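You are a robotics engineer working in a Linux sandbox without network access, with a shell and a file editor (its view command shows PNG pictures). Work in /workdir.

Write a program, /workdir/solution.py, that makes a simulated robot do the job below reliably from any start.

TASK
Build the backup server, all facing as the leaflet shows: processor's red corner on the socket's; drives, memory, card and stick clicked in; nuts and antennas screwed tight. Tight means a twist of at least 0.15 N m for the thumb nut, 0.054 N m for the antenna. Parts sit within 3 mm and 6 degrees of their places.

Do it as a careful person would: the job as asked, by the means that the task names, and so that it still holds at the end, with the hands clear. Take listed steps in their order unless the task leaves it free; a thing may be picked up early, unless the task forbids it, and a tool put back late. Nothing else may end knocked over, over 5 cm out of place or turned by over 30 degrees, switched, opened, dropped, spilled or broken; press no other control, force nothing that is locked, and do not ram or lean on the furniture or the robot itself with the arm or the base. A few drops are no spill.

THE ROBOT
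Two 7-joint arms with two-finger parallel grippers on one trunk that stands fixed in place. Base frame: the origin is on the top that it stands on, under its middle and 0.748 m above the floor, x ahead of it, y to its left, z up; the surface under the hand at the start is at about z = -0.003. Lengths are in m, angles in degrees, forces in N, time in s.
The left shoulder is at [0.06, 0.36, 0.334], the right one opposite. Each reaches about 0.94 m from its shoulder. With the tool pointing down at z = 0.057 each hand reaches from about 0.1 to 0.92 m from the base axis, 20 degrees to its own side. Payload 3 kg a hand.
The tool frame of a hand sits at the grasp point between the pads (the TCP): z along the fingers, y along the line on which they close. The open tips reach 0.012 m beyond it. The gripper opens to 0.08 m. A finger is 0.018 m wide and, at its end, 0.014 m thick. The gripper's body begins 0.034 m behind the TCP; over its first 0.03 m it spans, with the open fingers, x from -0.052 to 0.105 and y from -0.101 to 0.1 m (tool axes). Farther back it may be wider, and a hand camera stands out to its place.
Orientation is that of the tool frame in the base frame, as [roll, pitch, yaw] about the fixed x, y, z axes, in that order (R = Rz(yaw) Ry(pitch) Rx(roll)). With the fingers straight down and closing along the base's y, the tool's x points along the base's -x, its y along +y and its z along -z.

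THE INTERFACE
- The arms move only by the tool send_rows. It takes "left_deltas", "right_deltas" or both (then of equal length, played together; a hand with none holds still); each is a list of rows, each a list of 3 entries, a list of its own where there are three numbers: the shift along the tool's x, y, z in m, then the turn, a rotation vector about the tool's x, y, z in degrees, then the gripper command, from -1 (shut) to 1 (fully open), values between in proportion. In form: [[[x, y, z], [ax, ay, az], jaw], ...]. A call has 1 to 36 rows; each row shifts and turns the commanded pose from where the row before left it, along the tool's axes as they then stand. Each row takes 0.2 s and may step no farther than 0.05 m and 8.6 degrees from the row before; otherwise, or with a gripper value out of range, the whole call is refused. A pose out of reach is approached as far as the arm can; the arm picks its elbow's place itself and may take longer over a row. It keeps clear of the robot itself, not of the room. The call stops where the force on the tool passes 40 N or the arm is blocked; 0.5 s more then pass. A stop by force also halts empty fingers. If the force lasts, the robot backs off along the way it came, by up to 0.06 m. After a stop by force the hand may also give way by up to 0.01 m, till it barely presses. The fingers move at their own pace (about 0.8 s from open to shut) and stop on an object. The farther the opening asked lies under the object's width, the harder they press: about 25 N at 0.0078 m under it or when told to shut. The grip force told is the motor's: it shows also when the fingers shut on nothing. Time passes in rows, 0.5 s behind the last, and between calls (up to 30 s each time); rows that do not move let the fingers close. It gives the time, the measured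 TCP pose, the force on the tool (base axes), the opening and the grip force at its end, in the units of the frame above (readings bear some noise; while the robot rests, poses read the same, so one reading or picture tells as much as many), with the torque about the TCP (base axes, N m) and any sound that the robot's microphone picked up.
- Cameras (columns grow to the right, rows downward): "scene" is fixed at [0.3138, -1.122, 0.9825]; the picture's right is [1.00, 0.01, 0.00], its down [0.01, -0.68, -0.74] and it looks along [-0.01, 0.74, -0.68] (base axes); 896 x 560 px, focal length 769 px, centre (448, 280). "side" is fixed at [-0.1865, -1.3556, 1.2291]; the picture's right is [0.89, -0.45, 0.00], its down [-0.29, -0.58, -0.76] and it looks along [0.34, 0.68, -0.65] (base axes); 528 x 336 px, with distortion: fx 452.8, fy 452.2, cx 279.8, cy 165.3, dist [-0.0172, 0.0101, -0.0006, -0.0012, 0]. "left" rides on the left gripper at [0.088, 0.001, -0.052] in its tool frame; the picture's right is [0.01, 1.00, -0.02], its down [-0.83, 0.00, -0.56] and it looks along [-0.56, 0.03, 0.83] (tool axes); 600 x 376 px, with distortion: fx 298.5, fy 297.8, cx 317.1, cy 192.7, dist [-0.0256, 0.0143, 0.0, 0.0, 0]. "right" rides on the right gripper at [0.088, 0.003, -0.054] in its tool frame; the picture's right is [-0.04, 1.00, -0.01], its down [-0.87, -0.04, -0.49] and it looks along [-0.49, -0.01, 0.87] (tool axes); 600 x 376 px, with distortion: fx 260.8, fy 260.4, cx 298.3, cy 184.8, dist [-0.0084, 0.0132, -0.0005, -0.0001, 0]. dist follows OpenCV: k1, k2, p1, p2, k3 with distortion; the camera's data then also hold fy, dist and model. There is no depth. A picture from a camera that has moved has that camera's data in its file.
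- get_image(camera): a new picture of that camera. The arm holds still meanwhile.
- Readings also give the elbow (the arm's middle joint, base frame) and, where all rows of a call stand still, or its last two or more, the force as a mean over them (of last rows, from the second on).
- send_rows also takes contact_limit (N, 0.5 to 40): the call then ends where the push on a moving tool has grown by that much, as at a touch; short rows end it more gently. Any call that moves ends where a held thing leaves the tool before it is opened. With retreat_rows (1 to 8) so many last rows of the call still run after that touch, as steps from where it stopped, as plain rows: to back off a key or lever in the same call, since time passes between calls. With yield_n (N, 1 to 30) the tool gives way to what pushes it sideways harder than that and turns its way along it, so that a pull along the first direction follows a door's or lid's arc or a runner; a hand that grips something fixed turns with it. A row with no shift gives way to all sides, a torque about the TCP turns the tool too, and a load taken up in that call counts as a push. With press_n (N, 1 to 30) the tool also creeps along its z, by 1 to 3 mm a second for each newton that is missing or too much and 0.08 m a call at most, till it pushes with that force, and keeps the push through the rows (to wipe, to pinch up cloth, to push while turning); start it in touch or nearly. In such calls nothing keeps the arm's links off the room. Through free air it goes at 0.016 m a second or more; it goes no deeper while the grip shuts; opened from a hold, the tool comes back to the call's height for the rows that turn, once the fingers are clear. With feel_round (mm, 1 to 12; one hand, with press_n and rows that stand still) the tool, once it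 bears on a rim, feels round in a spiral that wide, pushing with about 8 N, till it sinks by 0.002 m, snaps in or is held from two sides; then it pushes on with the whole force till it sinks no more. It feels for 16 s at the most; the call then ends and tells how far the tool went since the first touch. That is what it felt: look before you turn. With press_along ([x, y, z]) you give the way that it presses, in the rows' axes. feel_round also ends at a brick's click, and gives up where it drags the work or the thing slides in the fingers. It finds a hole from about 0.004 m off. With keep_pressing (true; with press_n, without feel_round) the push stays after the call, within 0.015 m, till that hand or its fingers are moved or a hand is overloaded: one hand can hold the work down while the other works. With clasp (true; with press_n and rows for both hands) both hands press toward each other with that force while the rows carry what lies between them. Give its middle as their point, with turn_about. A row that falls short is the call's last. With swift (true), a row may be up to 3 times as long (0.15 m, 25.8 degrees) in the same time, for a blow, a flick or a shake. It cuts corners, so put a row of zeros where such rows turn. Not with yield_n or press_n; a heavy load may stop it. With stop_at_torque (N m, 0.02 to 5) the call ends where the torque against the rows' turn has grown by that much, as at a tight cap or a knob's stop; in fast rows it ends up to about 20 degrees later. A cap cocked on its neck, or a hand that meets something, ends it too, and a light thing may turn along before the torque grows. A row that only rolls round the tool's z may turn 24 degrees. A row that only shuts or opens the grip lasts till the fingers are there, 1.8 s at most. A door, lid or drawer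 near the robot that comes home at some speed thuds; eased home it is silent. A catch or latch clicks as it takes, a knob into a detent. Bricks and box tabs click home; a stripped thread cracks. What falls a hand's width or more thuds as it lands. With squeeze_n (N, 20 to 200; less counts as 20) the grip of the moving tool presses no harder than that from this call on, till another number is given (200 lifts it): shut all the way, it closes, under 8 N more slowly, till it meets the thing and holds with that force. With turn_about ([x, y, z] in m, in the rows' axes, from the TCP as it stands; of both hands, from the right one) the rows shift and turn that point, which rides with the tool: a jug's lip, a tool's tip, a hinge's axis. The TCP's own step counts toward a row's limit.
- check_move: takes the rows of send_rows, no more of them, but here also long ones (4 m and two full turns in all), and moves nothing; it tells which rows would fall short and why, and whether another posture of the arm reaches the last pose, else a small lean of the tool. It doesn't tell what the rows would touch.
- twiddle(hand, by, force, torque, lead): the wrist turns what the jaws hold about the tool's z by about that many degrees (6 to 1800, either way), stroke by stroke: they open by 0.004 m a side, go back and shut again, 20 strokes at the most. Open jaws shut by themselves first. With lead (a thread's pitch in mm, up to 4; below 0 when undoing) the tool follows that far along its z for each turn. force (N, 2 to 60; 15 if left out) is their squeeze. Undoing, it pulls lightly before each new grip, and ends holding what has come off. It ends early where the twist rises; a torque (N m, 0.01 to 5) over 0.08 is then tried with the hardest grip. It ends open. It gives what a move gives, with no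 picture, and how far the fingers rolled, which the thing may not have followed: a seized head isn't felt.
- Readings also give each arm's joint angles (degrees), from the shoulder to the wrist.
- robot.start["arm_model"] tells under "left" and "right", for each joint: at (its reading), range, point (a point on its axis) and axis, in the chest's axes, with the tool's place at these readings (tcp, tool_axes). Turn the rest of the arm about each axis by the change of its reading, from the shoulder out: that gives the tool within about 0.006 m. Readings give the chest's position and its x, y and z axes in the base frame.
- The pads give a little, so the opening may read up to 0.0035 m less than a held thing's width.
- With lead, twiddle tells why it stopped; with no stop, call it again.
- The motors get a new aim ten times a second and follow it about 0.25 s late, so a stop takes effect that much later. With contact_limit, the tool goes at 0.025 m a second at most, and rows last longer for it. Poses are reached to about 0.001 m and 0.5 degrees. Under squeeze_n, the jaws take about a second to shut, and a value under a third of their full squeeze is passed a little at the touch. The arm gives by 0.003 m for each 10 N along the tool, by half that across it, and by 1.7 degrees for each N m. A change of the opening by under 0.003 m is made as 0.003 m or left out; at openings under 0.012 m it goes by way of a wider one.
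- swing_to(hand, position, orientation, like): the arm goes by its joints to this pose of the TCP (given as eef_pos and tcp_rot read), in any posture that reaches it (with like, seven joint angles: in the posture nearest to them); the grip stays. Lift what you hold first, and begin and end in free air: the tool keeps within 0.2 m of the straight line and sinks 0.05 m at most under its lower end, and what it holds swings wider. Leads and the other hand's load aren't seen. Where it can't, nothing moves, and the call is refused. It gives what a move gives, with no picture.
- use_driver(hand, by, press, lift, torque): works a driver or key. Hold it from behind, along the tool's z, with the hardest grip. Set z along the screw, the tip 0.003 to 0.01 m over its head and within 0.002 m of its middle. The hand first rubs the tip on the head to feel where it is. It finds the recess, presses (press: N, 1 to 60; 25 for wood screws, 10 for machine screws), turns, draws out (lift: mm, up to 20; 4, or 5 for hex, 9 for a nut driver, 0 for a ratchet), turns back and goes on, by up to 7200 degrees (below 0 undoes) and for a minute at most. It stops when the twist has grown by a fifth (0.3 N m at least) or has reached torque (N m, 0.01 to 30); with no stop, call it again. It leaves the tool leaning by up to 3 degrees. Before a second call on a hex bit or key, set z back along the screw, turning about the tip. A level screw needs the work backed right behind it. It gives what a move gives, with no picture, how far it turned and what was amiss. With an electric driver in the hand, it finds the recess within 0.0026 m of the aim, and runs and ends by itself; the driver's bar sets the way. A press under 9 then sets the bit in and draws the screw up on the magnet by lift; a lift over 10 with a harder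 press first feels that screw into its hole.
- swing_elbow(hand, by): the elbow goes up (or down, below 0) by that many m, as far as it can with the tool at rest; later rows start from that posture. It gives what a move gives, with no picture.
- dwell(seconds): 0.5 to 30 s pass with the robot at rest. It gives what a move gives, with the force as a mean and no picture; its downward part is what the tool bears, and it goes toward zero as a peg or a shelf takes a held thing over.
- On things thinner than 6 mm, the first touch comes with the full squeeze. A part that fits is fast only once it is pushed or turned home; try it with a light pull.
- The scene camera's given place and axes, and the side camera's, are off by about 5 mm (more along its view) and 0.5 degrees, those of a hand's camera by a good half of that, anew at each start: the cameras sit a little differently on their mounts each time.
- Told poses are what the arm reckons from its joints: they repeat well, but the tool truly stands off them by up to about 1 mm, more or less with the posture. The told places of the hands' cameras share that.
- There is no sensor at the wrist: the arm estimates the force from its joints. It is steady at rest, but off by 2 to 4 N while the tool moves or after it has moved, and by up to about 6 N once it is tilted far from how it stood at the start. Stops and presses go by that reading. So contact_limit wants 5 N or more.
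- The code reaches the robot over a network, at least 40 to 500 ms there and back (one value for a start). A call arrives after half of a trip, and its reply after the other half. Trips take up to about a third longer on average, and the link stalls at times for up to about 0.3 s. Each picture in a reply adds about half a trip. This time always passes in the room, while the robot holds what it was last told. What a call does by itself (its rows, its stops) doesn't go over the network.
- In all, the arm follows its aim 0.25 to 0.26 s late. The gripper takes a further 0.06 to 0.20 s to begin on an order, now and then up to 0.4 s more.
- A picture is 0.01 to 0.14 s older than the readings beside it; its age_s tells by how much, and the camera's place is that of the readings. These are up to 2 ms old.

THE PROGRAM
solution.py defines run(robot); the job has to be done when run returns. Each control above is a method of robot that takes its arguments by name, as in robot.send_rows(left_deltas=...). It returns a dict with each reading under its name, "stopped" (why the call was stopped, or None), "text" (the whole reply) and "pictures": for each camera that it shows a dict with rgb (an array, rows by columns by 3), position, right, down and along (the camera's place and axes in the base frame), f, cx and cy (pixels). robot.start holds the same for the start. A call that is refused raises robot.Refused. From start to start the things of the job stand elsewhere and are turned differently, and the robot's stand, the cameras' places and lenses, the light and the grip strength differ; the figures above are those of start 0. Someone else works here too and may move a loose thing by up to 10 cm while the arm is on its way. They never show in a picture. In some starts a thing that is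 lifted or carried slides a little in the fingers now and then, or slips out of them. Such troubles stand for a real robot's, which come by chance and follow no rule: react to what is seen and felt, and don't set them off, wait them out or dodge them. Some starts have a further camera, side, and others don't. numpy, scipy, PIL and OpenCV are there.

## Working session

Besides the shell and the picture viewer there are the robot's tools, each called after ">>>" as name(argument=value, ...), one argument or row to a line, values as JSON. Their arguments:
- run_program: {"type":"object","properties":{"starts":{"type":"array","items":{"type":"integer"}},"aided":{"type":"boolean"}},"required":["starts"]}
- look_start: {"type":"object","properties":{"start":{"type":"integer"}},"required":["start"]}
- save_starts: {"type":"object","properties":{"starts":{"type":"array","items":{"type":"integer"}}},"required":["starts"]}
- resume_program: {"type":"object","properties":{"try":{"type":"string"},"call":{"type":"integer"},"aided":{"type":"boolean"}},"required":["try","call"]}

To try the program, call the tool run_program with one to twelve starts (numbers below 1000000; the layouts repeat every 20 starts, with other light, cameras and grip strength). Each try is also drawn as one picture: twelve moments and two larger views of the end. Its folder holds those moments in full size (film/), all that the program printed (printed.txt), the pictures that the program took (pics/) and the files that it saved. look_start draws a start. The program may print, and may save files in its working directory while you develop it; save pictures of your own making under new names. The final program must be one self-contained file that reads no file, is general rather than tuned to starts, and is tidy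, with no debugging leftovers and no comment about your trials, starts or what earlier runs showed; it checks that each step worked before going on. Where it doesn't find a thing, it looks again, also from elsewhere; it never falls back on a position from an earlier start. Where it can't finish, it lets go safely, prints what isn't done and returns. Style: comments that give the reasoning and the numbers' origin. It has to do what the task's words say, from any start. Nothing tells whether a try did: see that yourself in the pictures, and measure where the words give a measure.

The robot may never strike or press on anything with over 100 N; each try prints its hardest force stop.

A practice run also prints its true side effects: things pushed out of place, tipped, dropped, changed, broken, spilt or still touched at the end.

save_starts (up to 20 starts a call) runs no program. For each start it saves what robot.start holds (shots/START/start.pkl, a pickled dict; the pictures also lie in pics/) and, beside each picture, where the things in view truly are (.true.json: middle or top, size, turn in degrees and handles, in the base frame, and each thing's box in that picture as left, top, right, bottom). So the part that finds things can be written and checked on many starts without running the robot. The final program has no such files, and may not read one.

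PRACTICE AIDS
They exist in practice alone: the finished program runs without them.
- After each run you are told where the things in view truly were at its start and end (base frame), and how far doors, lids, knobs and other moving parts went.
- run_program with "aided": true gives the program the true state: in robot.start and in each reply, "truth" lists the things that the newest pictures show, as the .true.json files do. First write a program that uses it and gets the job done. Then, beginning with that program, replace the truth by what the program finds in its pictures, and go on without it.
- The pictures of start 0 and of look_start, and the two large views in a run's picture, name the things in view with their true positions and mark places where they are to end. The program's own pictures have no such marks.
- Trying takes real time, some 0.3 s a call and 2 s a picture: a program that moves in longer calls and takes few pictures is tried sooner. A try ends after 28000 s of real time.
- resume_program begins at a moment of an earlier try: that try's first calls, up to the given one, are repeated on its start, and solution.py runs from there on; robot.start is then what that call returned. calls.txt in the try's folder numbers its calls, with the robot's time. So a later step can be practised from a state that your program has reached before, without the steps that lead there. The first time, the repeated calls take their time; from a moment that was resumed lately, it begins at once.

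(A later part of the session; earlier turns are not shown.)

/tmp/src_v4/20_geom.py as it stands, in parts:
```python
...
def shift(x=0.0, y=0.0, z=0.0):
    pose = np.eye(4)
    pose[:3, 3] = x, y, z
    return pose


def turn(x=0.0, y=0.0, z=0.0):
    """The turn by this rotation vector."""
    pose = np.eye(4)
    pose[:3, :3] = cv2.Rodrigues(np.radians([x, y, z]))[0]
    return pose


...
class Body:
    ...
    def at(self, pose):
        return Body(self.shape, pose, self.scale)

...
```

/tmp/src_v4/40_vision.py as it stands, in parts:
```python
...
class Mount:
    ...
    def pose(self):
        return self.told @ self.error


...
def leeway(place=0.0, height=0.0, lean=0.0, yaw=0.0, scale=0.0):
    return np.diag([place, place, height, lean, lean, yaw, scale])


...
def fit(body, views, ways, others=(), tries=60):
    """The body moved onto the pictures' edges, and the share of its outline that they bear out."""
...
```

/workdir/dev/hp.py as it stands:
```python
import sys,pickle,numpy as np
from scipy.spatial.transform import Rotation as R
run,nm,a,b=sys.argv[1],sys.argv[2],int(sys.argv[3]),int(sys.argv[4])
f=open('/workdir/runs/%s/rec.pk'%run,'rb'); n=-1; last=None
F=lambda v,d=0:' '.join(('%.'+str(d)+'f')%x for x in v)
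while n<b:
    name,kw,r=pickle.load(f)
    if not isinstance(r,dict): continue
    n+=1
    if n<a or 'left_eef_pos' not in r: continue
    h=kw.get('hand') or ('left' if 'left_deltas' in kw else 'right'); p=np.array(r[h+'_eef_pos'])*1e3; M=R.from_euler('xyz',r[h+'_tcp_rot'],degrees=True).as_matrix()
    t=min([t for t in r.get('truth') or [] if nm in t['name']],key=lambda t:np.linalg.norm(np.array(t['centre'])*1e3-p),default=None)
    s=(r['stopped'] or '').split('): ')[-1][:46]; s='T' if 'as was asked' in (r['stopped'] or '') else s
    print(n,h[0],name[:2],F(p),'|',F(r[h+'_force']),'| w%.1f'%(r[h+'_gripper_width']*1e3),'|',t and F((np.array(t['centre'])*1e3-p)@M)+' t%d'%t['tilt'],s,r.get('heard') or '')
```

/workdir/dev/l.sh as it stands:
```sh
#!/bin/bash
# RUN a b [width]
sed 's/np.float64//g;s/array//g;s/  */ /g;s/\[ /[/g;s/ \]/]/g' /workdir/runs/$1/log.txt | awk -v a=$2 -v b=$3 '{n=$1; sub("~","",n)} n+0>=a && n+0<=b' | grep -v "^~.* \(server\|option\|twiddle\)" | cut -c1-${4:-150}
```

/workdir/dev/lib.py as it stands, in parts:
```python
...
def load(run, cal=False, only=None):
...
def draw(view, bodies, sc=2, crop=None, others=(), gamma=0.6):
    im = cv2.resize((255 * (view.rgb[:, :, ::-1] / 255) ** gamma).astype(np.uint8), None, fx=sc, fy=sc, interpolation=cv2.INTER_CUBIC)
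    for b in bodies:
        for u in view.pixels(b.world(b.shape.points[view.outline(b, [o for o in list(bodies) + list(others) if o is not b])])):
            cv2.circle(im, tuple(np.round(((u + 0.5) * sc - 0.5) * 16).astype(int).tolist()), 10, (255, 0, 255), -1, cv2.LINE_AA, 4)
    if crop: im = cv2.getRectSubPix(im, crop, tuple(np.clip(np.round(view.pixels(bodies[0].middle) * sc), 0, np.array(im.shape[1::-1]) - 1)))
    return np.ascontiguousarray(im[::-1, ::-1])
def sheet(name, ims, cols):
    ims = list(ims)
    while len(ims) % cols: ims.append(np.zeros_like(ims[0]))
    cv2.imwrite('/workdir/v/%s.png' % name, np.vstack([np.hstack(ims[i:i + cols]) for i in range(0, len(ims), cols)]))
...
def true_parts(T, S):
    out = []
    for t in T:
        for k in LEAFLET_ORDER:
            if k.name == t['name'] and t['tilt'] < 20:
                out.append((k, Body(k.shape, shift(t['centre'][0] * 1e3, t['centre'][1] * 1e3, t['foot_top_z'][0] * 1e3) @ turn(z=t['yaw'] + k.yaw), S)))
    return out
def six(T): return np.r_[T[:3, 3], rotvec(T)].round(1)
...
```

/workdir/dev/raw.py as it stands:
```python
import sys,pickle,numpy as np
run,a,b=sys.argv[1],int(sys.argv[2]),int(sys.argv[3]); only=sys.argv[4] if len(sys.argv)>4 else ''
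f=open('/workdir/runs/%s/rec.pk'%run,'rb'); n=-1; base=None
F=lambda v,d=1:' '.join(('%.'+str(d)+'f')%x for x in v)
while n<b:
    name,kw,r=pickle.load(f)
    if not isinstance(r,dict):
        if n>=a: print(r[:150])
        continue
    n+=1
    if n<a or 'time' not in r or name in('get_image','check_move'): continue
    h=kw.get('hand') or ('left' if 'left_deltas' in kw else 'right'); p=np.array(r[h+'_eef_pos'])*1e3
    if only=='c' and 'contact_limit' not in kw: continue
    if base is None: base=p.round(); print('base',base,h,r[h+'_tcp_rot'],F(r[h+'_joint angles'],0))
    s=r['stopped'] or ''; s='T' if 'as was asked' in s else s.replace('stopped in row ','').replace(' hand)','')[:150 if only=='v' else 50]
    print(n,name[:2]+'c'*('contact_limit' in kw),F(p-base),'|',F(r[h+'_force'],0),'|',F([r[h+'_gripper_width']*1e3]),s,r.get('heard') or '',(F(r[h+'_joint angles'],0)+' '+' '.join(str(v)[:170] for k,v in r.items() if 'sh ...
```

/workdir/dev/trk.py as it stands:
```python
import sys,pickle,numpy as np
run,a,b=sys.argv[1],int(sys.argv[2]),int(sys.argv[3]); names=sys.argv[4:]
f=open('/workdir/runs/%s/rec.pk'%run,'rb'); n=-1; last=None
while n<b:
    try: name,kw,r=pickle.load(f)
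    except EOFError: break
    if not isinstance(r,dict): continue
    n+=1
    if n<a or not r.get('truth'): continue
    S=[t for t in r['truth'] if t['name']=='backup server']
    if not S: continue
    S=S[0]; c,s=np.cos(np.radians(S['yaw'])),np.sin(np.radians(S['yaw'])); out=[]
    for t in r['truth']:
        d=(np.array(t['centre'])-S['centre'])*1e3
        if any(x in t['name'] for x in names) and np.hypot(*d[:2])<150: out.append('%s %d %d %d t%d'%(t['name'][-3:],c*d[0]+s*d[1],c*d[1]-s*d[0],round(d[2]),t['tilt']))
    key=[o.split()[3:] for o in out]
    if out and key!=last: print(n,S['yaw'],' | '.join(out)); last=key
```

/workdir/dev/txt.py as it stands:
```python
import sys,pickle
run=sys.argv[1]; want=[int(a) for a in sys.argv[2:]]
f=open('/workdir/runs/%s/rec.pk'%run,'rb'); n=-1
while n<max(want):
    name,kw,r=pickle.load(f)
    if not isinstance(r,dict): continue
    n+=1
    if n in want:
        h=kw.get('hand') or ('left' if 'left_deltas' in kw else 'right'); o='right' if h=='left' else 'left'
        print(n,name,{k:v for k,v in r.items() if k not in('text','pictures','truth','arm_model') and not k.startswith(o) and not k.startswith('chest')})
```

```bash
cd /workdir && cat > dev/sv.py <<'E'
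exec(open('/workdir/dev/lib.py').read())
run='/workdir/runs/'+sys.argv[1]; ns=[int(a) for a in sys.argv[2:]]
views,mounts,T=load(run,cal=True,only=ns); B=load.server; ims=[]
for v in views:
    t=[x for x in v.truth if x['name']=='backup server']; S=B
    if t: S=B.at(shift(*np.array(t[0]['centre'][:2])*1e3,B.pose[2,3])@turn(z=t[0]['yaw']))
    others=[b for k,b in true_parts(v.truth,B.scale)]
    S,sc=fit(S,[v],leeway(.5,.1,0,.3),others); print(v.n,six(S.pose),round(sc,2))
    ims.append(draw(v,[S],1,others=others))
sheet('/workdir/v/a.png',ims,2)
E
sed -n 41,44p dev/lib.py | cut -c1-200; python3 dev/sv.py 027_start71 1001 1003; awk '/^def fit/,/^def best|^def zzz/' src/40_vision.py | head -48
```

```text
def sheet(name, ims, cols):
    ims = list(ims)
    while len(ims) % cols: ims.append(np.zeros_like(ims[0]))
    cv2.imwrite('/workdir/v/%s.png' % name, np.vstack([np.hstack(ims[i:i + cols]) for i in range(0, len(ims), cols)]))
1001 [277.5 -93.8  -4.9   0.    0.  -27.1] 0.39
1003 [278.6 -95.   -4.9   0.    0.  -26.7] 0.41
def fit(body, views, ways, others=(), tries=60):
    """The body moved onto the pictures' edges, and the share of its outline that they bear out."""
    rough = edges_of(body, views, others, 1)
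    if not rough:
        return body, 0.0
    doubt = np.percentile(length(np.vstack([e.by_body for e in rough]) @ ways.T), 90)
    score = 0.0
    for reach, count in ((int(min(3 + 2.5 * doubt, 20)), tries), (3, 1), (3, 1)):
        edges = edges_of(body, views, others, reach)
        if not edges:
            return body, 0.0
        step, score = best_step(edges, ways, reach, count)
        body = Body(body.shape, nudged(body.pose, step, body.pose[:3, 3]), body.scale * (1 + step[6]))
    return body, score


def calibrate(server, views, ways):
    """Fit the server's pose and scale together with the errors of the cameras' mounts.

    The mounts are told some 3 mm and 0.3 degrees off, far more than a slot's play. Each picture is
    first laid on the server by itself; the joint fit then hands that slack over to the mounts.
    """
    mounts = list(dict.fromkeys(view.mount for view in views))
    scores = []
    for view in views:
        alone, score = fit(server, [view], ways, tries=200)
        view.slack = view.slack @ inverse(view.camera) @ server.pose @ inverse(alone.pose) @ view.camera
        scores.append(score)
    used = [view for view, score in zip(views, scores) if score > 0.65 * np.median(scores)]
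    first = 7 + 6 * len(mounts)
    for loose in (8, 4, 2, 1, 1, 1, 1, 1):
        errors = [mount.error for mount in mounts] + [view.slack for view in used]
        state = np.concatenate([np.zeros(7)] + [np.r_[error[:3, 3], rotvec(error)] for error in errors])
        spread = np.r_[10, 10, 10, 1e-3, 1e-3, 5, 0.05, np.tile(np.repeat([3, 0.5], 3), len(mounts)),
                       np.tile(np.repeat([0.25, 0.05], 3), len(used)) * loose]
        stiffness, load = np.diag(spread ** -2), -state / spread ** 2
        for number, view in enumerate(used):
            for edges in edges_of(server, [view], (), 2):
                off = edges.place[:, 4]
                weight = edges.share * edges.trust[:, 4] / (1 + off ** 2) ** 2
                moves = np.c_[edges.by_body, edges.by_camera, edges.by_camera]
                at = np.r_[:7, 7 + 6 * mounts.index(view.mount) + np.r_[:6], first + 6 * number + np.r_[:6]]
                stiffness[np.ix_(at, at)] += moves.T @ (moves * weight[:, None])
                load[at] += moves.T @ (weight * off)
        step = np.linalg.solve(stiffness, load)
        server = Body(SERVER, nudged(server.pose, step, server.pose[:3, 3]), server.scale * (1 + step[6]))
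        changes = [shift(*change[:3]) @ turn(*change[3:]) for change in step[7:].reshape(-1, 6)]
        for mount, change in zip(mounts, changes):
```

```bash
cd /workdir && sed -i "s#sheet('/workdir/v/a.png'#sheet('a'#" dev/sv.py && python3 dev/sv.py 027_start71 1001 1003
```

```text
1001 [277.5 -93.8  -4.9   0.    0.  -27.1] 0.39
1003 [278.6 -95.   -4.9   0.    0.  -26.7] 0.41
```

View /workdir/v/a.png

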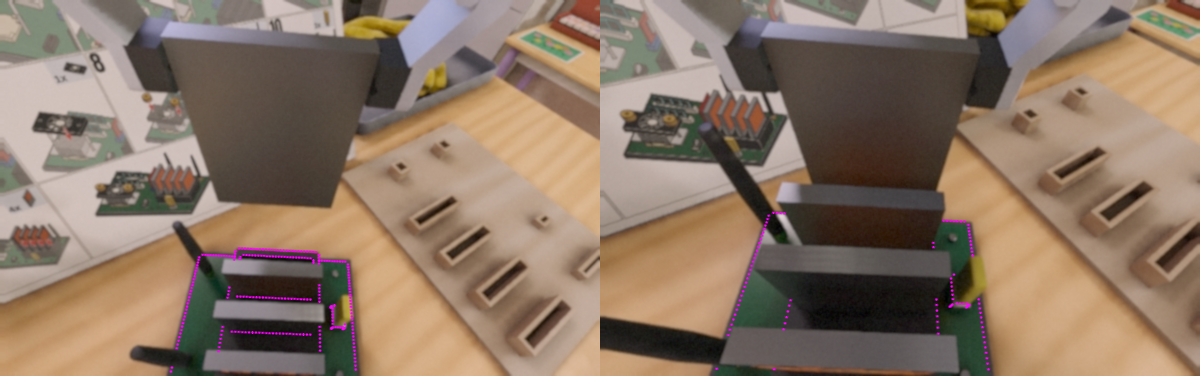

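```bash
cd /workdir
grep -c MOVED runs/02[07]_*/log.txt | grep -v ":0"; dev/l.sh 027_start68 200 224 | cut -c1-130;  python3 dev/raw.py 027_start68 215 223 v | cut -c1-110; dev/l.sh 027_start76 470 500 | cut -c1-170; python3 dev/raw.py 027_start76 494 499 v | cut -c1-200
```

```text
runs/020_start45/log.txt:1
runs/020_start51/log.txt:1
runs/020_start56/log.txt:1
runs/027_start79/log.txt:1
~201 pushed 9 ((3.2), 20) ((2.4), 20) ((1.0), 19) [-1.2 -3.4] [-0. 0.1 1. 0. -0. 0.] snap
204 == network card [268. -515. 30.] 329s
~204 untwist [-47. 8. 70. 159. -23. 20. -43.]
204 option (188, (12.9)) right w 6 lean 10 along 0
212 located 2 [0.1 1.7 0.6 0. -0. -0.3] 0.64 0.27 5 [-0.4 0.4 -0.4] y0 t5 [1.37, 0.22]
~216 pre 0.69 [-0.4 0.4 -0.4] y0 t5
218 width 1.8 5.8 38.1 [2.9 -1.2 -0.7]
219 TROUBLE the hand fell short
222 == network card [270. -515. 30.] 356s
~222 untwist [-159. 41. 104. 167. -43. 55. -108.]
223 TROUBLE it found no way there; nothing moved
base [ 270. -514.   79.] right [-179.8, 10.2, -81.4] -154 18 99 174 -36 22 -117
215 se -0.5 0.1 -0.2 | 3 0 -0 | 18.1   -154 18 99 174 -36 22 -117 
217 sec -0.7 -0.9 -12.2 | 3 -1 -0 | 18.1   -143 14 90 174 -30 17 -122 
218 se -0.7 -1.0 -12.2 | 3 -1 -1 | 1.8   -143 14 90 174 -30 17 -121 
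219 se -0.7 -1.2 11.3 | -0 -2 0 | 1.8   -160 22 104 174 -40 28 -115 
220 se -0.7 -1.1 11.2 | -0 -2 0 | 1.8   -160 22 104 174 -40 28 -115 
221 se -0.8 -1.2 21.1 | 1 -1 1 | 1.8   -164 27 106 173 -43 32 -113 
222 sw -1.2 -1.0 51.2 | 3 -2 0 | 1.8   -159 41 104 167 -43 55 -108 
223 se -0.6 -1.4 190.3 | 1 -1 -0 | 1.8   -155 76 119 158 -41 94 -93 
497 STOP stopped in row 8 (left hand): the force on the tool passed its limit at 71 N (the readings are from after the None [149. -44. 75.]
497 TROUBLE stopped in row 8 (left hand): the force on the tool passed its limit at 71 N (th
base [150. -46.  76.] left [179.8, 0.0, 148.0] 52 12 22 152 -16 17 57
494 se 0.4 -0.2 -0.4 | 1 2 1 | 28.9   52 12 22 152 -16 17 57 
495 se 0.8 -0.1 -0.5 | 0 2 1 | 28.9   52 12 22 152 -16 17 57 
496 se 0.9 0.1 -0.5 | 0 3 0 | 19.1   52 12 22 152 -16 17 57 
497 se -1.1 2.1 -0.7 | 0 -1 -3 | 19.1 8 (left: the force on the tool passed its limit at 71 N (the readings are from after the stop); the commanded pose is now the measured one  16 21 53 150 -46 24 -9
498 se -1.5 2.8 -2.3 | 2 1 0 | 19.1   17 21 52 150 -47 23 -98 
499 se -1.7 3.2 -1.5 | 2 2 -0 | 26.1   16 21 53 150 -47 23 -98 
```

```bash
cd /workdir && dev/l.sh 027_start76 440 760 | grep "STOP\|stroke\|run down\|==\|server" | sed 's/the force on the tool passed its limit//; s/(the readings.*None//' | cut -c1-90 | head -32; python3 dev/raw.py 027_start76 464 493 v | awk 'NR<7 || NR>24' | cut -c1-100; python3 dev/raw.py 027_start76 676 679 v | cut -c1-60,150-230
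```

```text
440 run down [0.7 2.4 -0.3] 
442 == thumb nut [501. 171. 6.] 879s
~467 stroke 90 180 -10
497 STOP stopped in row 8 (left hand):  at 71 N  [149. -44. 75.]
506 server 2 [-1.1 1.2 -0.2 0. 0. -0.6] 0.62
506 == thumb nut [150. -44. 66.] 1002s
~526 stroke 90 180 -12
556 run down [1.8 -2.1 -0.8] 
560 STOP  at 46 N  [149. -46. 72.]
569 server 2 [-0.3 -1.7 -0.3 -0. -0. 0.8] 0.51
569 == thumb nut [148. -47. 64.] 1141s
~583 stroke 90 180 -11
583 run down [0.3 -0.1 -0.9] 
587 STOP  at 80 N  [149. -52. 72.]
596 server 2 [-0.1 -2.8 -0. -0. -0. 1.4] 0.49
596 == thumb nut [147. -52. 64.] 1186s
~608 stroke 90 180 -10
608 run down [0.5 -0.1 -0.1] 
612 STOP  at 87 N  [148. -57. 72.]
621 server 2 [0.1 -2.2 -0. -0. -0. 1.1] 0.49
621 == thumb nut [147. -57. 64.] 1227s
633 server 1 [-1.8 0. 0.2 -0. -0. 0.1] 0.55
~640 stroke 90 180 -6
640 run down [0.6 0.8 0.7] 
656 server 2 [2.1 -0.1 0.1 0. 0. -0.3] 0.64
656 == thumb nut [215. -68. 64.] 1342s
~675 stroke 90 180 3
675 run down [0.3 -0. -0.5] 
679 STOP  at 198 N  [212. -72. 73.]
688 server 2 [-2.4 -4.5 0.1 -0. -0. 0.8] 0.73
688 == thumb nut [212. -72. 65.] 1420s
~703 stroke 90 180 4
base [151. -46.  78.] left [-179.9, -0.2, 47.8] 28 16 43 151 -33 20 -31
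464 se -0.3 0.4 -0.3 | 1 2 4 | 19.9   28 16 43 151 -33 20 -31 
465 se -0.3 0.3 -0.3 | 0 3 8 | 19.9   28 16 43 151 -33 20 -31 
466 se -0.3 0.4 -0.3 | 1 1 0 | 19.9   28 16 43 151 -33 20 -31 
468 se -0.3 0.4 -0.3 | 1 1 0 | 19.9   28 16 43 151 -33 20 -31 
469 se -1.0 -0.3 -0.3 | -2 -4 -1 | 19.5   49 12 25 152 -17 18 57 
488 se -2.0 1.6 -2.4 | 2 1 -1 | 29.3   15 22 54 150 -47 24 -102 
489 se 0.1 0.0 -2.3 | 1 -0 -0 | 29.3   52 12 22 152 -17 17 57 
490 se 0.0 -0.1 -2.3 | 0 -0 0 | 29.3   52 12 23 152 -17 17 57 
491 se 0.1 0.1 -2.3 | 1 1 0 | 19.1   51 12 23 152 -17 17 57 
492 se -1.9 1.8 -2.9 | -3 5 2 | 19.1   15 22 54 150 -47 24 -102 
493 se -1.9 1.8 -2.9 | 2 0 1 | 28.9   16 22 54 150 -47 24 -102 
base [215. -68.  73.] right [-179.7, 0.1, -70.0] 19 4 39 167
676 se 0.1 0.1 0.0 | -2 -2 -1 | 28.1   19 4 39 167 -16 10 -3
677 se -0.2 0.1 -0.1 | -1 -2 -1 | 28.1   -3 7 56 166 -31 11 
678 se -0.3 0.1 -0.1 | -2 -3 -1 | 28.1   -3 7 56 166 -31 11 
679 tw -3.0 -4.4 -0.4 | -2 -1 -2 | 19.1 the force on the too now the measured one  3 5 52 168 -24 10 -82 
```

```bash
cd /workdir && python3 dev/trk.py 027_start76 300 760 fan nut sink | tail -12; dev/l.sh 027_start76 300 385 | grep -v "^~" | cut -c1-140; python3 dev/txt.py 027_start76 492 679 | cut -c1-700; for s in 65 66 71 76 79 60; do grep "run down" runs/027_start$s/log.txt | head -4 | sed 's/.*run down//;s/  */ /g' | tr '\n' ' '; echo; done
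```

```text
461 -12.0 ink -78 -35 2 t0 | fan -78 -35 21 t0 | nut -44 -35 35 t0 | nut -114 -35 55 t0
462 -12.0 ink -78 -35 2 t0 | fan -78 -35 21 t0 | nut -44 -35 35 t0 | nut -114 -34 41 t1
463 -12.0 ink -78 -35 2 t0 | fan -78 -35 21 t0 | nut -44 -34 35 t0 | nut -114 -34 39 t0
477 -12.0 ink -78 -35 2 t0 | fan -78 -35 21 t0 | nut -44 -34 35 t0 | nut -114 -34 38 t0
487 -12.0 ink -78 -35 2 t0 | fan -78 -35 21 t0 | nut -44 -34 35 t0 | nut -114 -34 37 t0
531 -12.0 ink -79 -34 2 t0 | fan -79 -34 21 t0 | nut -45 -34 35 t0 | nut -114 -34 36 t0
546 -12.0 ink -78 -34 2 t0 | fan -78 -34 21 t0 | nut -44 -34 35 t0 | nut -113 -34 35 t0
556 -12.0 ink -78 -34 2 t0 | fan -78 -34 21 t0 | nut -44 -34 35 t0 | nut -113 -34 34 t0
707 -8.0 ink -78 -35 3 t1 | fan -77 -35 22 t1 | nut -44 -34 35 t1 | nut -113 -34 36 t1
708 -8.0 ink -78 -34 2 t0 | fan -78 -34 21 t0 | nut -45 -34 35 t0 | nut -114 -34 34 t0
732 -8.0 ink -78 -35 4 t1 | fan -78 -34 23 t1 | nut -44 -33 36 t1 | nut -113 -34 37 t1
733 -8.0 ink -78 -36 2 t0 | fan -78 -36 21 t0 | nut -44 -34 34 t0 | nut -113 -35 34 t0
308 STOP stopped in row 18 (left hand): the held thing left the tool; the commanded pose is now the measured one None [484. 300. 24.]
308 TROUBLE stopped in row 18 (left hand): the held thing left the tool; the commanded pose 
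311 == cooling fan None 639s
329 found cooling fan 0.71 2 (([0.58, 0.71]), ([483.4, 301.9, -2. , 0. , 0. , 84.4]), '[-0.9 0.4 1.2] y1 t0')
359 == thumb nut [390. 147. 7.] 721s
372 width 19.9 22.5 28.9 [0.8 0. 1.4]
383 pushed 4 ((4.6), -1) ((4.6), 3) ((4.6), 6) [0.8 3.1] [0.1 -0.1 4.6 0. -0.1 -0.2] 
492 send_rows {'stopped': None, 'time': 975.6, 'left_eef_pos': [0.1491, -0.0442, 0.0751], 'left_tcp_rot': [-179.7, 0.0, -32.8], 'left_force': [-2.7, 5.4, 1.7], 'left_ft_torque': [-0.05, 0.1, 0.04], 'left_gripper_width': 0.0191, 'left_grasp_force': 29.0, 'left_joint angles': [15.4, 21.5, 53.6, 149.7, -46.7, 24.4, -101.7], 'left_elbow': [0.1979, 0.253, 0.61], "left joints allow a turn about the tool's z of": [120.0, -250.0]}
679 twiddle {'stopped': 'the force on the tool passed its limit at 198 N (the readings are from after the stop); the commanded pose is now the measured one', 'time': 1406.1, 'right_eef_pos': [0.212, -0.0724, 0.0726], 'right_tcp_rot': [-179.9, 0.0, -19.1], 'right_force': [-1.6, -1.0, -2.1], 'right_ft_torque': [0.19, 0.06, -0.11], 'right_gripper_width': 0.0191, 'right_grasp_force': 29.4, 'right_joint angles': [3.1, 5.0, 52.4, 167.8, -23.5, 9.9, -82.3], 'right_elbow': [0.1339, -0.291, 0.6439], 'stops so far': '5, the hardest at 198 N', 'fingers rolled': 31.0, 'strokes': 1}
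 [ 0. 0.4 -0.7]   [-0.2 0.8 -0.9]   [0.3 0.1 0.1]   [-1.3 0.5 0.5]  
 [ 0.7 -0.5 1.3]   [ 1.2 -0.4 0.5]   [0. 0.2 1.4]   [-0.8 -0. 0.8]  
 [-2.3 1.7 -0.7]   [0.9 0.8 0.4]   [0.2 0. 0.1]   [ 0.4 -0.2 0.3]  
 [ 0.7 2.4 -0.3]   [ 1.8 -2.1 -0.8]   [ 0.3 -0.1 -0.9]   [ 0.5 -0.1 -0.1]  
 [ 0.3 -0.4 -0.7]   [ 0.3 -0.1 1. ]   [-0.3 0.2 0.1]   [-0.8 -1. 1.9]  
 [-0.4 0.1 0.5]   [ 3.8 3.4 -1.1]   [-0.2 -0.1 0.4]   [0.5 0.4 1. ]  
```

```bash
cd /workdir && wc -l src/* && cat src/10_head.py && cat src/50_arm.py
```

```text
    6 src/10_head.py
  209 src/20_geom.py
  130 src/30_models.py
  244 src/40_vision.py
  276 src/45_find.py
  243 src/50_arm.py
  132 src/55_grip.py
  675 src/60_job.py
 1915 total
import itertools
from dataclasses import dataclass, replace

import cv2
import numpy as np
from scipy.spatial.transform import Rotation

# ---------------------------------------------------------------------------------------------
# An arm
# ---------------------------------------------------------------------------------------------

ROW_SHIFT, ROW_TURN, ROW_ROLL = 45.0, 8.0, 23.0      # a little inside the interface's limits
ROWS_A_CALL, WIDEST = 36, 80.0
WRIST_BEHIND_TCP, WRIST_CRANK = 207.0, 88.0          # from the arm's model
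NEAREST = 320.0                                      # of the wrist to the shoulder; the elbow ends at 300
EASY_STRETCH, FULL_STRETCH = 690.0, 718.0            # from the shoulder to the forearm's end
OTHER_SHOULDER = 215.0                               # nearer to it, the wrist meets the other arm
TWIST_MIDDLE = -45.0                                 # the last joint runs from -209 to 119


class Trouble(Exception):
    """Something did not go as planned; the text says what."""


def tool_pose(place, heading=0.0, pitch=0.0):
    """Fingers down. At heading 0 the camera is on the robot's side; a pitch below 0 lifts it."""
    return shift(*place) @ turn(z=heading) @ turn(y=180 - pitch)


def heading_of(pose):
    """The tool's turn about the vertical, apart from its lean."""
    return np.degrees(np.arctan2(-pose[0, 1] - pose[1, 0], pose[1, 1] - pose[0, 0]))


def line(start, end, step=ROW_SHIFT):
    way, roll = end[:3, 3] - start[:3, 3], rotvec(inverse(start) @ end)
    count = int(max(length(way) / step, length(roll) / (ROW_TURN if length(roll[:2]) > 1e-6 else ROW_ROLL))) + 1
    return [shift(*way * k / count) @ start @ turn(*roll * k / count) for k in range(1, count + 1)]


class Arm:
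    def __init__(self, robot, name):
        self.robot, self.name = robot, name
        self.side = 1 if name == 'left' else -1
        self.reply = robot.start
        self.shoulder = 1000 * (np.array(robot.start['chest position']) + robot.start['arm_model'][name]['point'][0])
        self.aside = tool_pose((260, self.side * 690, 340), self.side * 60)
        self.opening, self.heard = WIDEST, ''
        self.aim, self.trust = self.pose, 1
        self.mount = Mount()
        self.look()                                     # tells where the camera sits

    @property
    def pose(self):
        pose = shift(*1000 * np.array(self.reply[self.name + '_eef_pos']))
        pose[:3, :3] = Rotation.from_euler('xyz', self.reply[self.name + '_tcp_rot'], degrees=True).as_matrix()
        return pose

    @property
    def width(self):
        return 1000 * self.reply[self.name + '_gripper_width']

    @property
    def force(self):
        return np.array(self.reply[self.name + '_force'])

    @property
    def joints(self):
        return self.reply[self.name + '_joint angles']

    def call(self, control, **arguments):
        """Use a control. Gives the reason if it was stopped."""
        try:
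            self.reply = getattr(self.robot, control)(**arguments)
        except self.robot.Refused as refusal:
            raise Trouble(str(refusal)) from refusal
        self.heard += str(self.reply.get('heard') or '')
        if control != 'send_rows' or self.reply['stopped']:
            self.aim, self.trust = self.pose, 0
        if self.reply['stopped'] and 'asked' not in self.reply['stopped'] or self.reply.get('heard') and 'snap' not in self.reply['heard']: log('  STOP', str(self.reply['stopped'])[:110], self.reply.get('heard'), self.pose[:3, 3].round()) #dev
        return self.reply['stopped']

    def correct_aim(self):
        """Rows start from the commanded pose, which is not told; a free hand stands at it.

        The joints move in least steps, so one reading is some 0.3 mm off, and several are averaged.
        """
        off = inverse(self.aim) @ self.pose
        self.trust = 1 if (apart(self.aim, self.pose) > (2.5, 1.2)).any() else min(self.trust + 1, 4)
        self.aim = self.aim @ shift(*off[:3, 3] / self.trust) @ turn(*rotvec(off) / self.trust)

    def rows(self, poses, start):
        """One row for each pose, rounded as the robot rounds them so that no error adds up."""
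        rows = []
        for pose in poses:
            step = inverse(start) @ pose
            move, roll = step[:3, 3].round(1), rotvec(step).round(1)
            rows.append([(move / 1000).tolist(), roll.tolist(), 2 * self.opening / WIDEST - 1])
            start = start @ shift(*move) @ turn(*roll)
        return rows, start

    def follow(self, poses, step=ROW_SHIFT, free=True, **options):
        """Go through the poses on straight lines. Gives the reason if the arm was stopped."""
        poses = [pose for a, b in zip([self.aim] + poses, poses) for pose in line(a, b, step)]
        for first in range(0, len(poses), ROWS_A_CALL):
            if first and (apart(self.aim, poses[first - 1]) > (4, 0.5)).any():
                return 'the hand fell short'
            rows, aim = self.rows(poses[first:first + ROWS_A_CALL], self.aim)
            stopped = self.call('send_rows', **{self.name + '_deltas': rows}, **options)
            if stopped:
                return stopped
            self.aim = aim
            if free:
                self.correct_aim()
        return None

    def move(self, poses, step=ROW_SHIFT):
        """Go through free air, and make sure of the arrival."""
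        for way in (poses, poses[-1:]):
            stopped = self.follow(way, step)
            off = apart(self.pose, poses[-1]).max()
            if stopped or off > 15:
                break
            if off < 2.5:
                return
        raise Trouble(stopped or 'the hand fell short')

    def rise(self, height):
        """Go straight up; by the joints, if the arm is in its own way."""
        above = shift(z=height) @ self.aim
        self.follow([above], 6)
        if apart(self.pose, above).max() > 15:
            self.swing(self.eased(above), self.joints)

    def roll(self, angle, lead=0.0):
        """Turn about the tool's z, and follow a thread of that lead."""
        stopped = self.follow([self.aim @ shift(z=lead * part / 360) @ turn(z=part) for part in (angle / 2, angle)],
                              free=False)
        if stopped:
            raise Trouble(stopped)

    def feel_to(self, pose, step, limit):
        """Go straight towards the pose till the push has grown by the limit (N). True at a touch."""
        way = unit((pose - self.aim)[:3, 3])
        stopped = self.follow([pose], step, free=False, contact_limit=limit)
        if stopped and 'the force on the tool' not in stopped:      # a hard touch may pass 40 N for a moment
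            raise Trouble(stopped)
        if stopped and 'as was asked' in stopped:                   # the commanded pose stays on the line
            self.aim, self.trust = shift(*way * (way @ (self.pose - pose)[:3, 3])) @ pose, 1
        return bool(stopped)

    def lean_on(self, pose):
        """Aim at a pose beyond a touch: the arm gives like a spring."""
        stopped = self.follow([pose, pose], 2, free=False)
        if stopped:
            raise Trouble(stopped)

    def posture(self, pose, shoulder=None):
        """Joint angles to aim at: the elbow up, where it has most room, or else the shoulder at that bearing."""
        bearing = float(np.degrees(self.polar(pose)[0]))
        shoulder = bearing if shoulder is None else shoulder
        return [-self.side * shoulder, -20, -self.side * (bearing - shoulder), 140, 0, 60, 0]

    def swing(self, pose, like=None):
        angles = Rotation.from_matrix(pose[:3, :3]).as_euler('xyz', degrees=True)
        self.call('swing_to', hand=self.name, position=(pose[:3, 3] / 1000).tolist(), orientation=angles.tolist(),
                  like=list(like or self.posture(pose)))

    def set_jaws(self, opening):
        self.opening = min(opening, WIDEST)
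        self.follow([self.aim], free=False)

    def polar(self, pose):
        """A pose as bearing and distance from the shoulder, height, unwrapped heading and lean."""
        place, wrist = pose[:3, 3] - self.shoulder, self.wrist(pose)
        middle = np.degrees(np.arctan2(wrist[1], wrist[0])) + self.side * TWIST_MIDDLE
        heading = middle + wrap(heading_of(pose) - middle)
        lean = rotvec(pose @ inverse(tool_pose(place, heading)))
        return np.r_[np.arctan2(place[1], place[0]), length(place[:2]), pose[2, 3], heading, lean]

    def wrist(self, pose):
        return (pose[:3, 3] - WRIST_BEHIND_TCP * pose[:3, 2] - self.shoulder)[:2]

    def twist(self, pose):
        """About how far the last joint is from the middle of its range."""
        return wrap(heading_of(pose) - np.degrees(np.arctan2(*self.wrist(pose)[::-1])) - self.side * TWIST_MIDDLE)

    def stretch(self, pose):
        """The distance from the shoulder to the forearm's end, which is cranked off the tool's axis."""
        x, y, z = apply(inverse(pose), self.shoulder)
        return np.hypot(np.hypot(x, y) - WRIST_CRANK, z + WRIST_BEHIND_TCP)

    def strain(self, pose):
        """The level shift that would bring the wrist into easy reach, and clear of the other arm."""
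        own = self.wrist(pose)
        other = own + (0, 2 * self.shoulder[1])
        return (unit(own) * (max(NEAREST - length(own), 0) - max(self.stretch(pose) - EASY_STRETCH, 0))
                + unit(other) * max(OTHER_SHOULDER - length(other), 0))

    def effort(self, pose):
        """A cost that grows towards the limits of elbow and last joint."""
        if self.stretch(pose) > FULL_STRETCH:
            return np.inf
        distance, twist = length(self.wrist(pose)), abs(self.twist(pose))
        return (2 * length(self.strain(pose)) + 3 * max(0, 285 - distance)
                + 0.02 * distance + 0.03 * twist + 2 * max(0, twist - 130))

    def eased(self, pose, part=1.0):
        """The pose with the tool leant about the TCP so that the wrist is in easy reach."""
        strain = self.strain(pose)
        lean = part * np.degrees(np.arcsin(min(length(strain) / WRIST_BEHIND_TCP, 0.7)))
        return nudged(pose, np.r_[0, 0, 0, lean * np.cross(UP, np.r_[unit(strain), 0])], pose[:3, 3])

    def route(self, start, end, height=0.0):
        """Up to that height at least, round the shoulder (turning as the last joint allows), and down."""
        a, b = self.polar(start), self.polar(end)
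        corners = [a, *(np.r_[over[:2], max(over[2], height), over[3:]] for over in (a, b)), b]
        poses = []
        for one, other in zip(corners, corners[1:]):
            change = other - one
            way = length([change[0] * max(a[1], b[1]), change[1], change[2]])
            count = int(np.ceil(max(way / ROW_SHIFT, length(change[3:]) / ROW_TURN) * 1.02 - 1e-3))
            for bearing, distance, z, heading, *lean in np.linspace(one, other, count + 1)[1:]:
                place = np.r_[self.shoulder[:2] + distance * np.array([np.cos(bearing), np.sin(bearing)]), z]
                away = min(length(place - pose[:3, 3]) for pose in (start, end))
                poses.append(self.eased(shift(*place) @ turn(*lean) @ tool_pose((0, 0, 0), heading), min(away / 60, 1)))
        return poses or [end]

    def reaches(self, poses):
        """Whether the arm can go through the poses from where it is."""
        picked = [poses[i] for i in sorted(set(np.linspace(len(poses) - 1, 0, ROWS_A_CALL).round().astype(int)))]
        try:
            reply = self.robot.check_move(**{self.name + '_deltas': self.rows(picked, self.aim)[0]})
        except self.robot.Refused:
            return False
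        return 'fall short' not in reply['text']

    def hand(self, pose, opening):
        return [Body(PALM, pose), Body(CAMERA, pose @ self.mount.pose)] + fingers(pose, opening)

    def look(self):
        return View(self.robot.get_image(camera=self.name)['pictures'][self.name], self.mount, self.pose, self.width)

    def viewpoint(self, target, distance, heading, slant):
        """The tool's pose whose camera looks at the target, `slant` degrees off straight down."""
        camera = self.mount.pose
        pose = tool_pose((0, 0, 0), heading, slant - np.degrees(np.arctan2(-camera[0, 2], camera[2, 2])))
        return shift(*target - apply(pose @ camera, [0, 0, distance])) @ pose
```

```bash
cd /workdir && cat src/55_grip.py
```

```text
# ---------------------------------------------------------------------------------------------
# Ways to hold a part
# ---------------------------------------------------------------------------------------------

BETWEEN_PADS = np.stack(np.meshgrid(np.linspace(-8, 8, 7), np.arange(-45, 45.1, 0.25), (-4, 2, 8, 10, 11.5)),
                        axis=-1).reshape(-1, 3)
SIDES = [turn(), turn(x=180), turn(x=90), turn(x=-90), turn(y=90), turn(y=-90)]
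MEETING_PLACE = (380, 0, 330)       # in easy reach of both hands, and over the leaflet's top
HOPELESS = 400                      # of an arm's effort


@dataclass(eq=False)
class Grip:
    """A hand on a part, in the part's frame."""

    arm: Arm
    part: Part
    hold: np.ndarray                # the tool's pose
    lift: np.ndarray                # the shift that takes the fingers off it
    width: float
    opening: float
    cost: float
    seat: np.ndarray = None         # where it goes in the server's frame; None if to the other hand

    @property
    def tool(self):
        return self.part.body.pose @ self.hold

    @property
    def hover(self):
        return self.part.body.pose @ shift(*self.lift) @ self.hold

    def hand(self, pose, opening):
        return self.arm.hand(pose @ self.hold, opening)


def grips_at(arms, part, base, headings, pitches, cost=0.0):
    """The grips that have the fingertips at `base`, a pose in the part's frame with z towards the hand."""
    body = part.body.at(np.eye(4))
    clear = apply(inverse(base), body.corners)[:, 2].max() + 10
    for heading, pitch in itertools.product(headings, pitches):
        over_tips = TIP * np.cos(np.radians(pitch)) + 9 * abs(np.sin(np.radians(pitch)))
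        tool = tool_pose((0, 0, over_tips), heading, pitch)
        met = BETWEEN_PADS[body.distance(apply(base @ tool, BETWEEN_PADS)) < 0.1, 1]
        if len(met) and np.ptp(met) < WIDEST - 5:
            tool, width = tool @ shift(y=(met.min() + met.max()) / 2), np.ptp(met)
            # Taken by its ends, a plate is centred where its slot leaves least play; the cell's rim is round.
            poor = 25 * (part.kind.clicks and width < 12) + 50 * (part.kind is CELL and width > 12)
            for arm in arms:
                yield Grip(arm, part, base @ tool, clear * base[:3, 2], width, min(width + 12, WIDEST),
                           cost + 1.2 * abs(pitch) + poor)


def grips_from_top(arms, part, seats, server):
    """The grips with which a part can go into one of the seats; at need higher up, or off a plate's middle."""
    kind, seated = part.kind, part.seat is not None
    plate = kind in (MEMORY, CARD, DRIVE)
    for more, along in itertools.product((0, 3, 7)[:2 + plate], (0, -8, 8, -16, 16) if plate else (0,)):
        headings = (0, 180) if along else range(0, 360, kind.headings)
        pitches = [0] if kind.tight and seated else range(-60, 61, 15 if kind.tight else 10 if along else 5)
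        base = shift(along, 0, kind.tips * server.scale + more)
        cost = 150 * more / (kind.shape.high[2] - kind.tips) + 4 * abs(along)
        for grip, seat in itertools.product(grips_at(arms, part, base, headings, pitches, cost), seats):
            tool = server.pose @ seat @ grip.hold
            regrip = bool(kind.tight) and lean_of(tool) < 179       # the wrist screws only about its own axis
            yield replace(grip, seat=seat, cost=grip.cost + grip.arm.effort(tool) + 90 * regrip)


def grips_from_above(arms, part):
    """The grips that pick a part up however it lies, some off its middle to leave the other hand room."""
    body = part.body
    for side, across in itertools.product(SIDES, (0, 90)):
        if (body.pose @ side)[2, 2] > 0.6:
            frame = shift(*body.shape.middle * body.scale) @ side @ turn(z=across)
            long, _, high = np.ptp(apply(inverse(frame), body.shape.corners), axis=0)
            depth = min(high * body.scale - 0.3, 20) - high * body.scale / 2
            for along in np.arange(-30, 31, 7.5):               # at 7.5 a pad still covers a round part's middle
                if abs(along) < 0.48 * long:
                    yield from grips_at(arms, part, frame @ shift(along, 0, -depth), (0, 180), range(-45, 46, 15),
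                                        0.5 * abs(along))


def with_room(grips, scene):
    """Those grips for which the hand has room where the part is, the easiest first."""
    def cost_of(grip):
        missed = sum((apart(grip.tool, tool) < (10, 25)).all() for tool in grip.part.missed)
        return grip.cost + grip.arm.effort(grip.tool) + 20 * missed

    cramped, rooms = [], {}
    for cost, grip in sorted(((cost_of(grip), grip) for grip in grips), key=lambda pair: pair[0]):
        if cost > HOPELESS:
            break
        for grip.opening in (grip.opening, min(grip.width + 6, WIDEST)):
            key = grip.arm, grip.hold.tobytes(), grip.opening
            if key not in rooms:
                rooms[key] = scene.room(grip.hand(grip.part.body.pose, grip.opening), grip.part)
            grip.note = round(cost), round(rooms[key], 1) #dev
            if rooms[key] >= (3 if grip.part.seat is None else 1):      # the server is known more exactly
                yield grip
                break
        else:
            cramped += [grip] * int(rooms[key] > 0)
    yield from cramped


def fits_at_seat(grip, scene):
    """Whether the hand has 1.5 mm to spare at the seat; the fingertips alone may come lower than that."""
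    hand = grip.hand(scene.server.pose @ grip.seat, grip.width + 5)
    return scene.room([one.at(shift(z=1.5 * (one.shape is FINGER)) @ one.pose) for one in hand], grip.part) > 1.5


def meetings(giver, takers):
    """Each (taker, the part's pose between the hands) that keeps the hands apart, the easiest first."""
    def pose_for(taker, swivel):
        one, other = giver.hold[:3, 2], taker.hold[:3, 2]
        across = unit(other - one + 1e-3) * giver.arm.side      # each hand comes from its own side,
        ahead = unit(np.cross(across, -one - other + 0.05 * (giver.hold[:3, 0] + taker.hold[:3, 0] + 0.1)))
        pose = shift(*-giver.hold[:3, 3])                       # and both alike from above
        pose[:3] = np.array([ahead, across, np.cross(ahead, across)]) @ pose[:3]
        return shift(*MEETING_PLACE) @ turn(z=swivel) @ pose

    found = []
    for taker in takers:
        giving, taking = giver.hand(np.eye(4), giver.width + 3), taker.hand(np.eye(4), taker.width + 3)
        if giving[0].gap(taking[0]) > 4:
            gap = min(one.gap(other) for one in giving for other in taking)
            for pose in [pose_for(taker, swivel) for swivel in (0, 30, -30) if gap > 1.5]:
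                effort = giver.arm.effort(pose @ giver.hold) + taker.arm.effort(pose @ taker.hold)
                found.append((taker.cost + effort - 4 * min(gap, 6), taker, pose))
    return [option[1:] for option in sorted(found, key=lambda option: option[0])]
```

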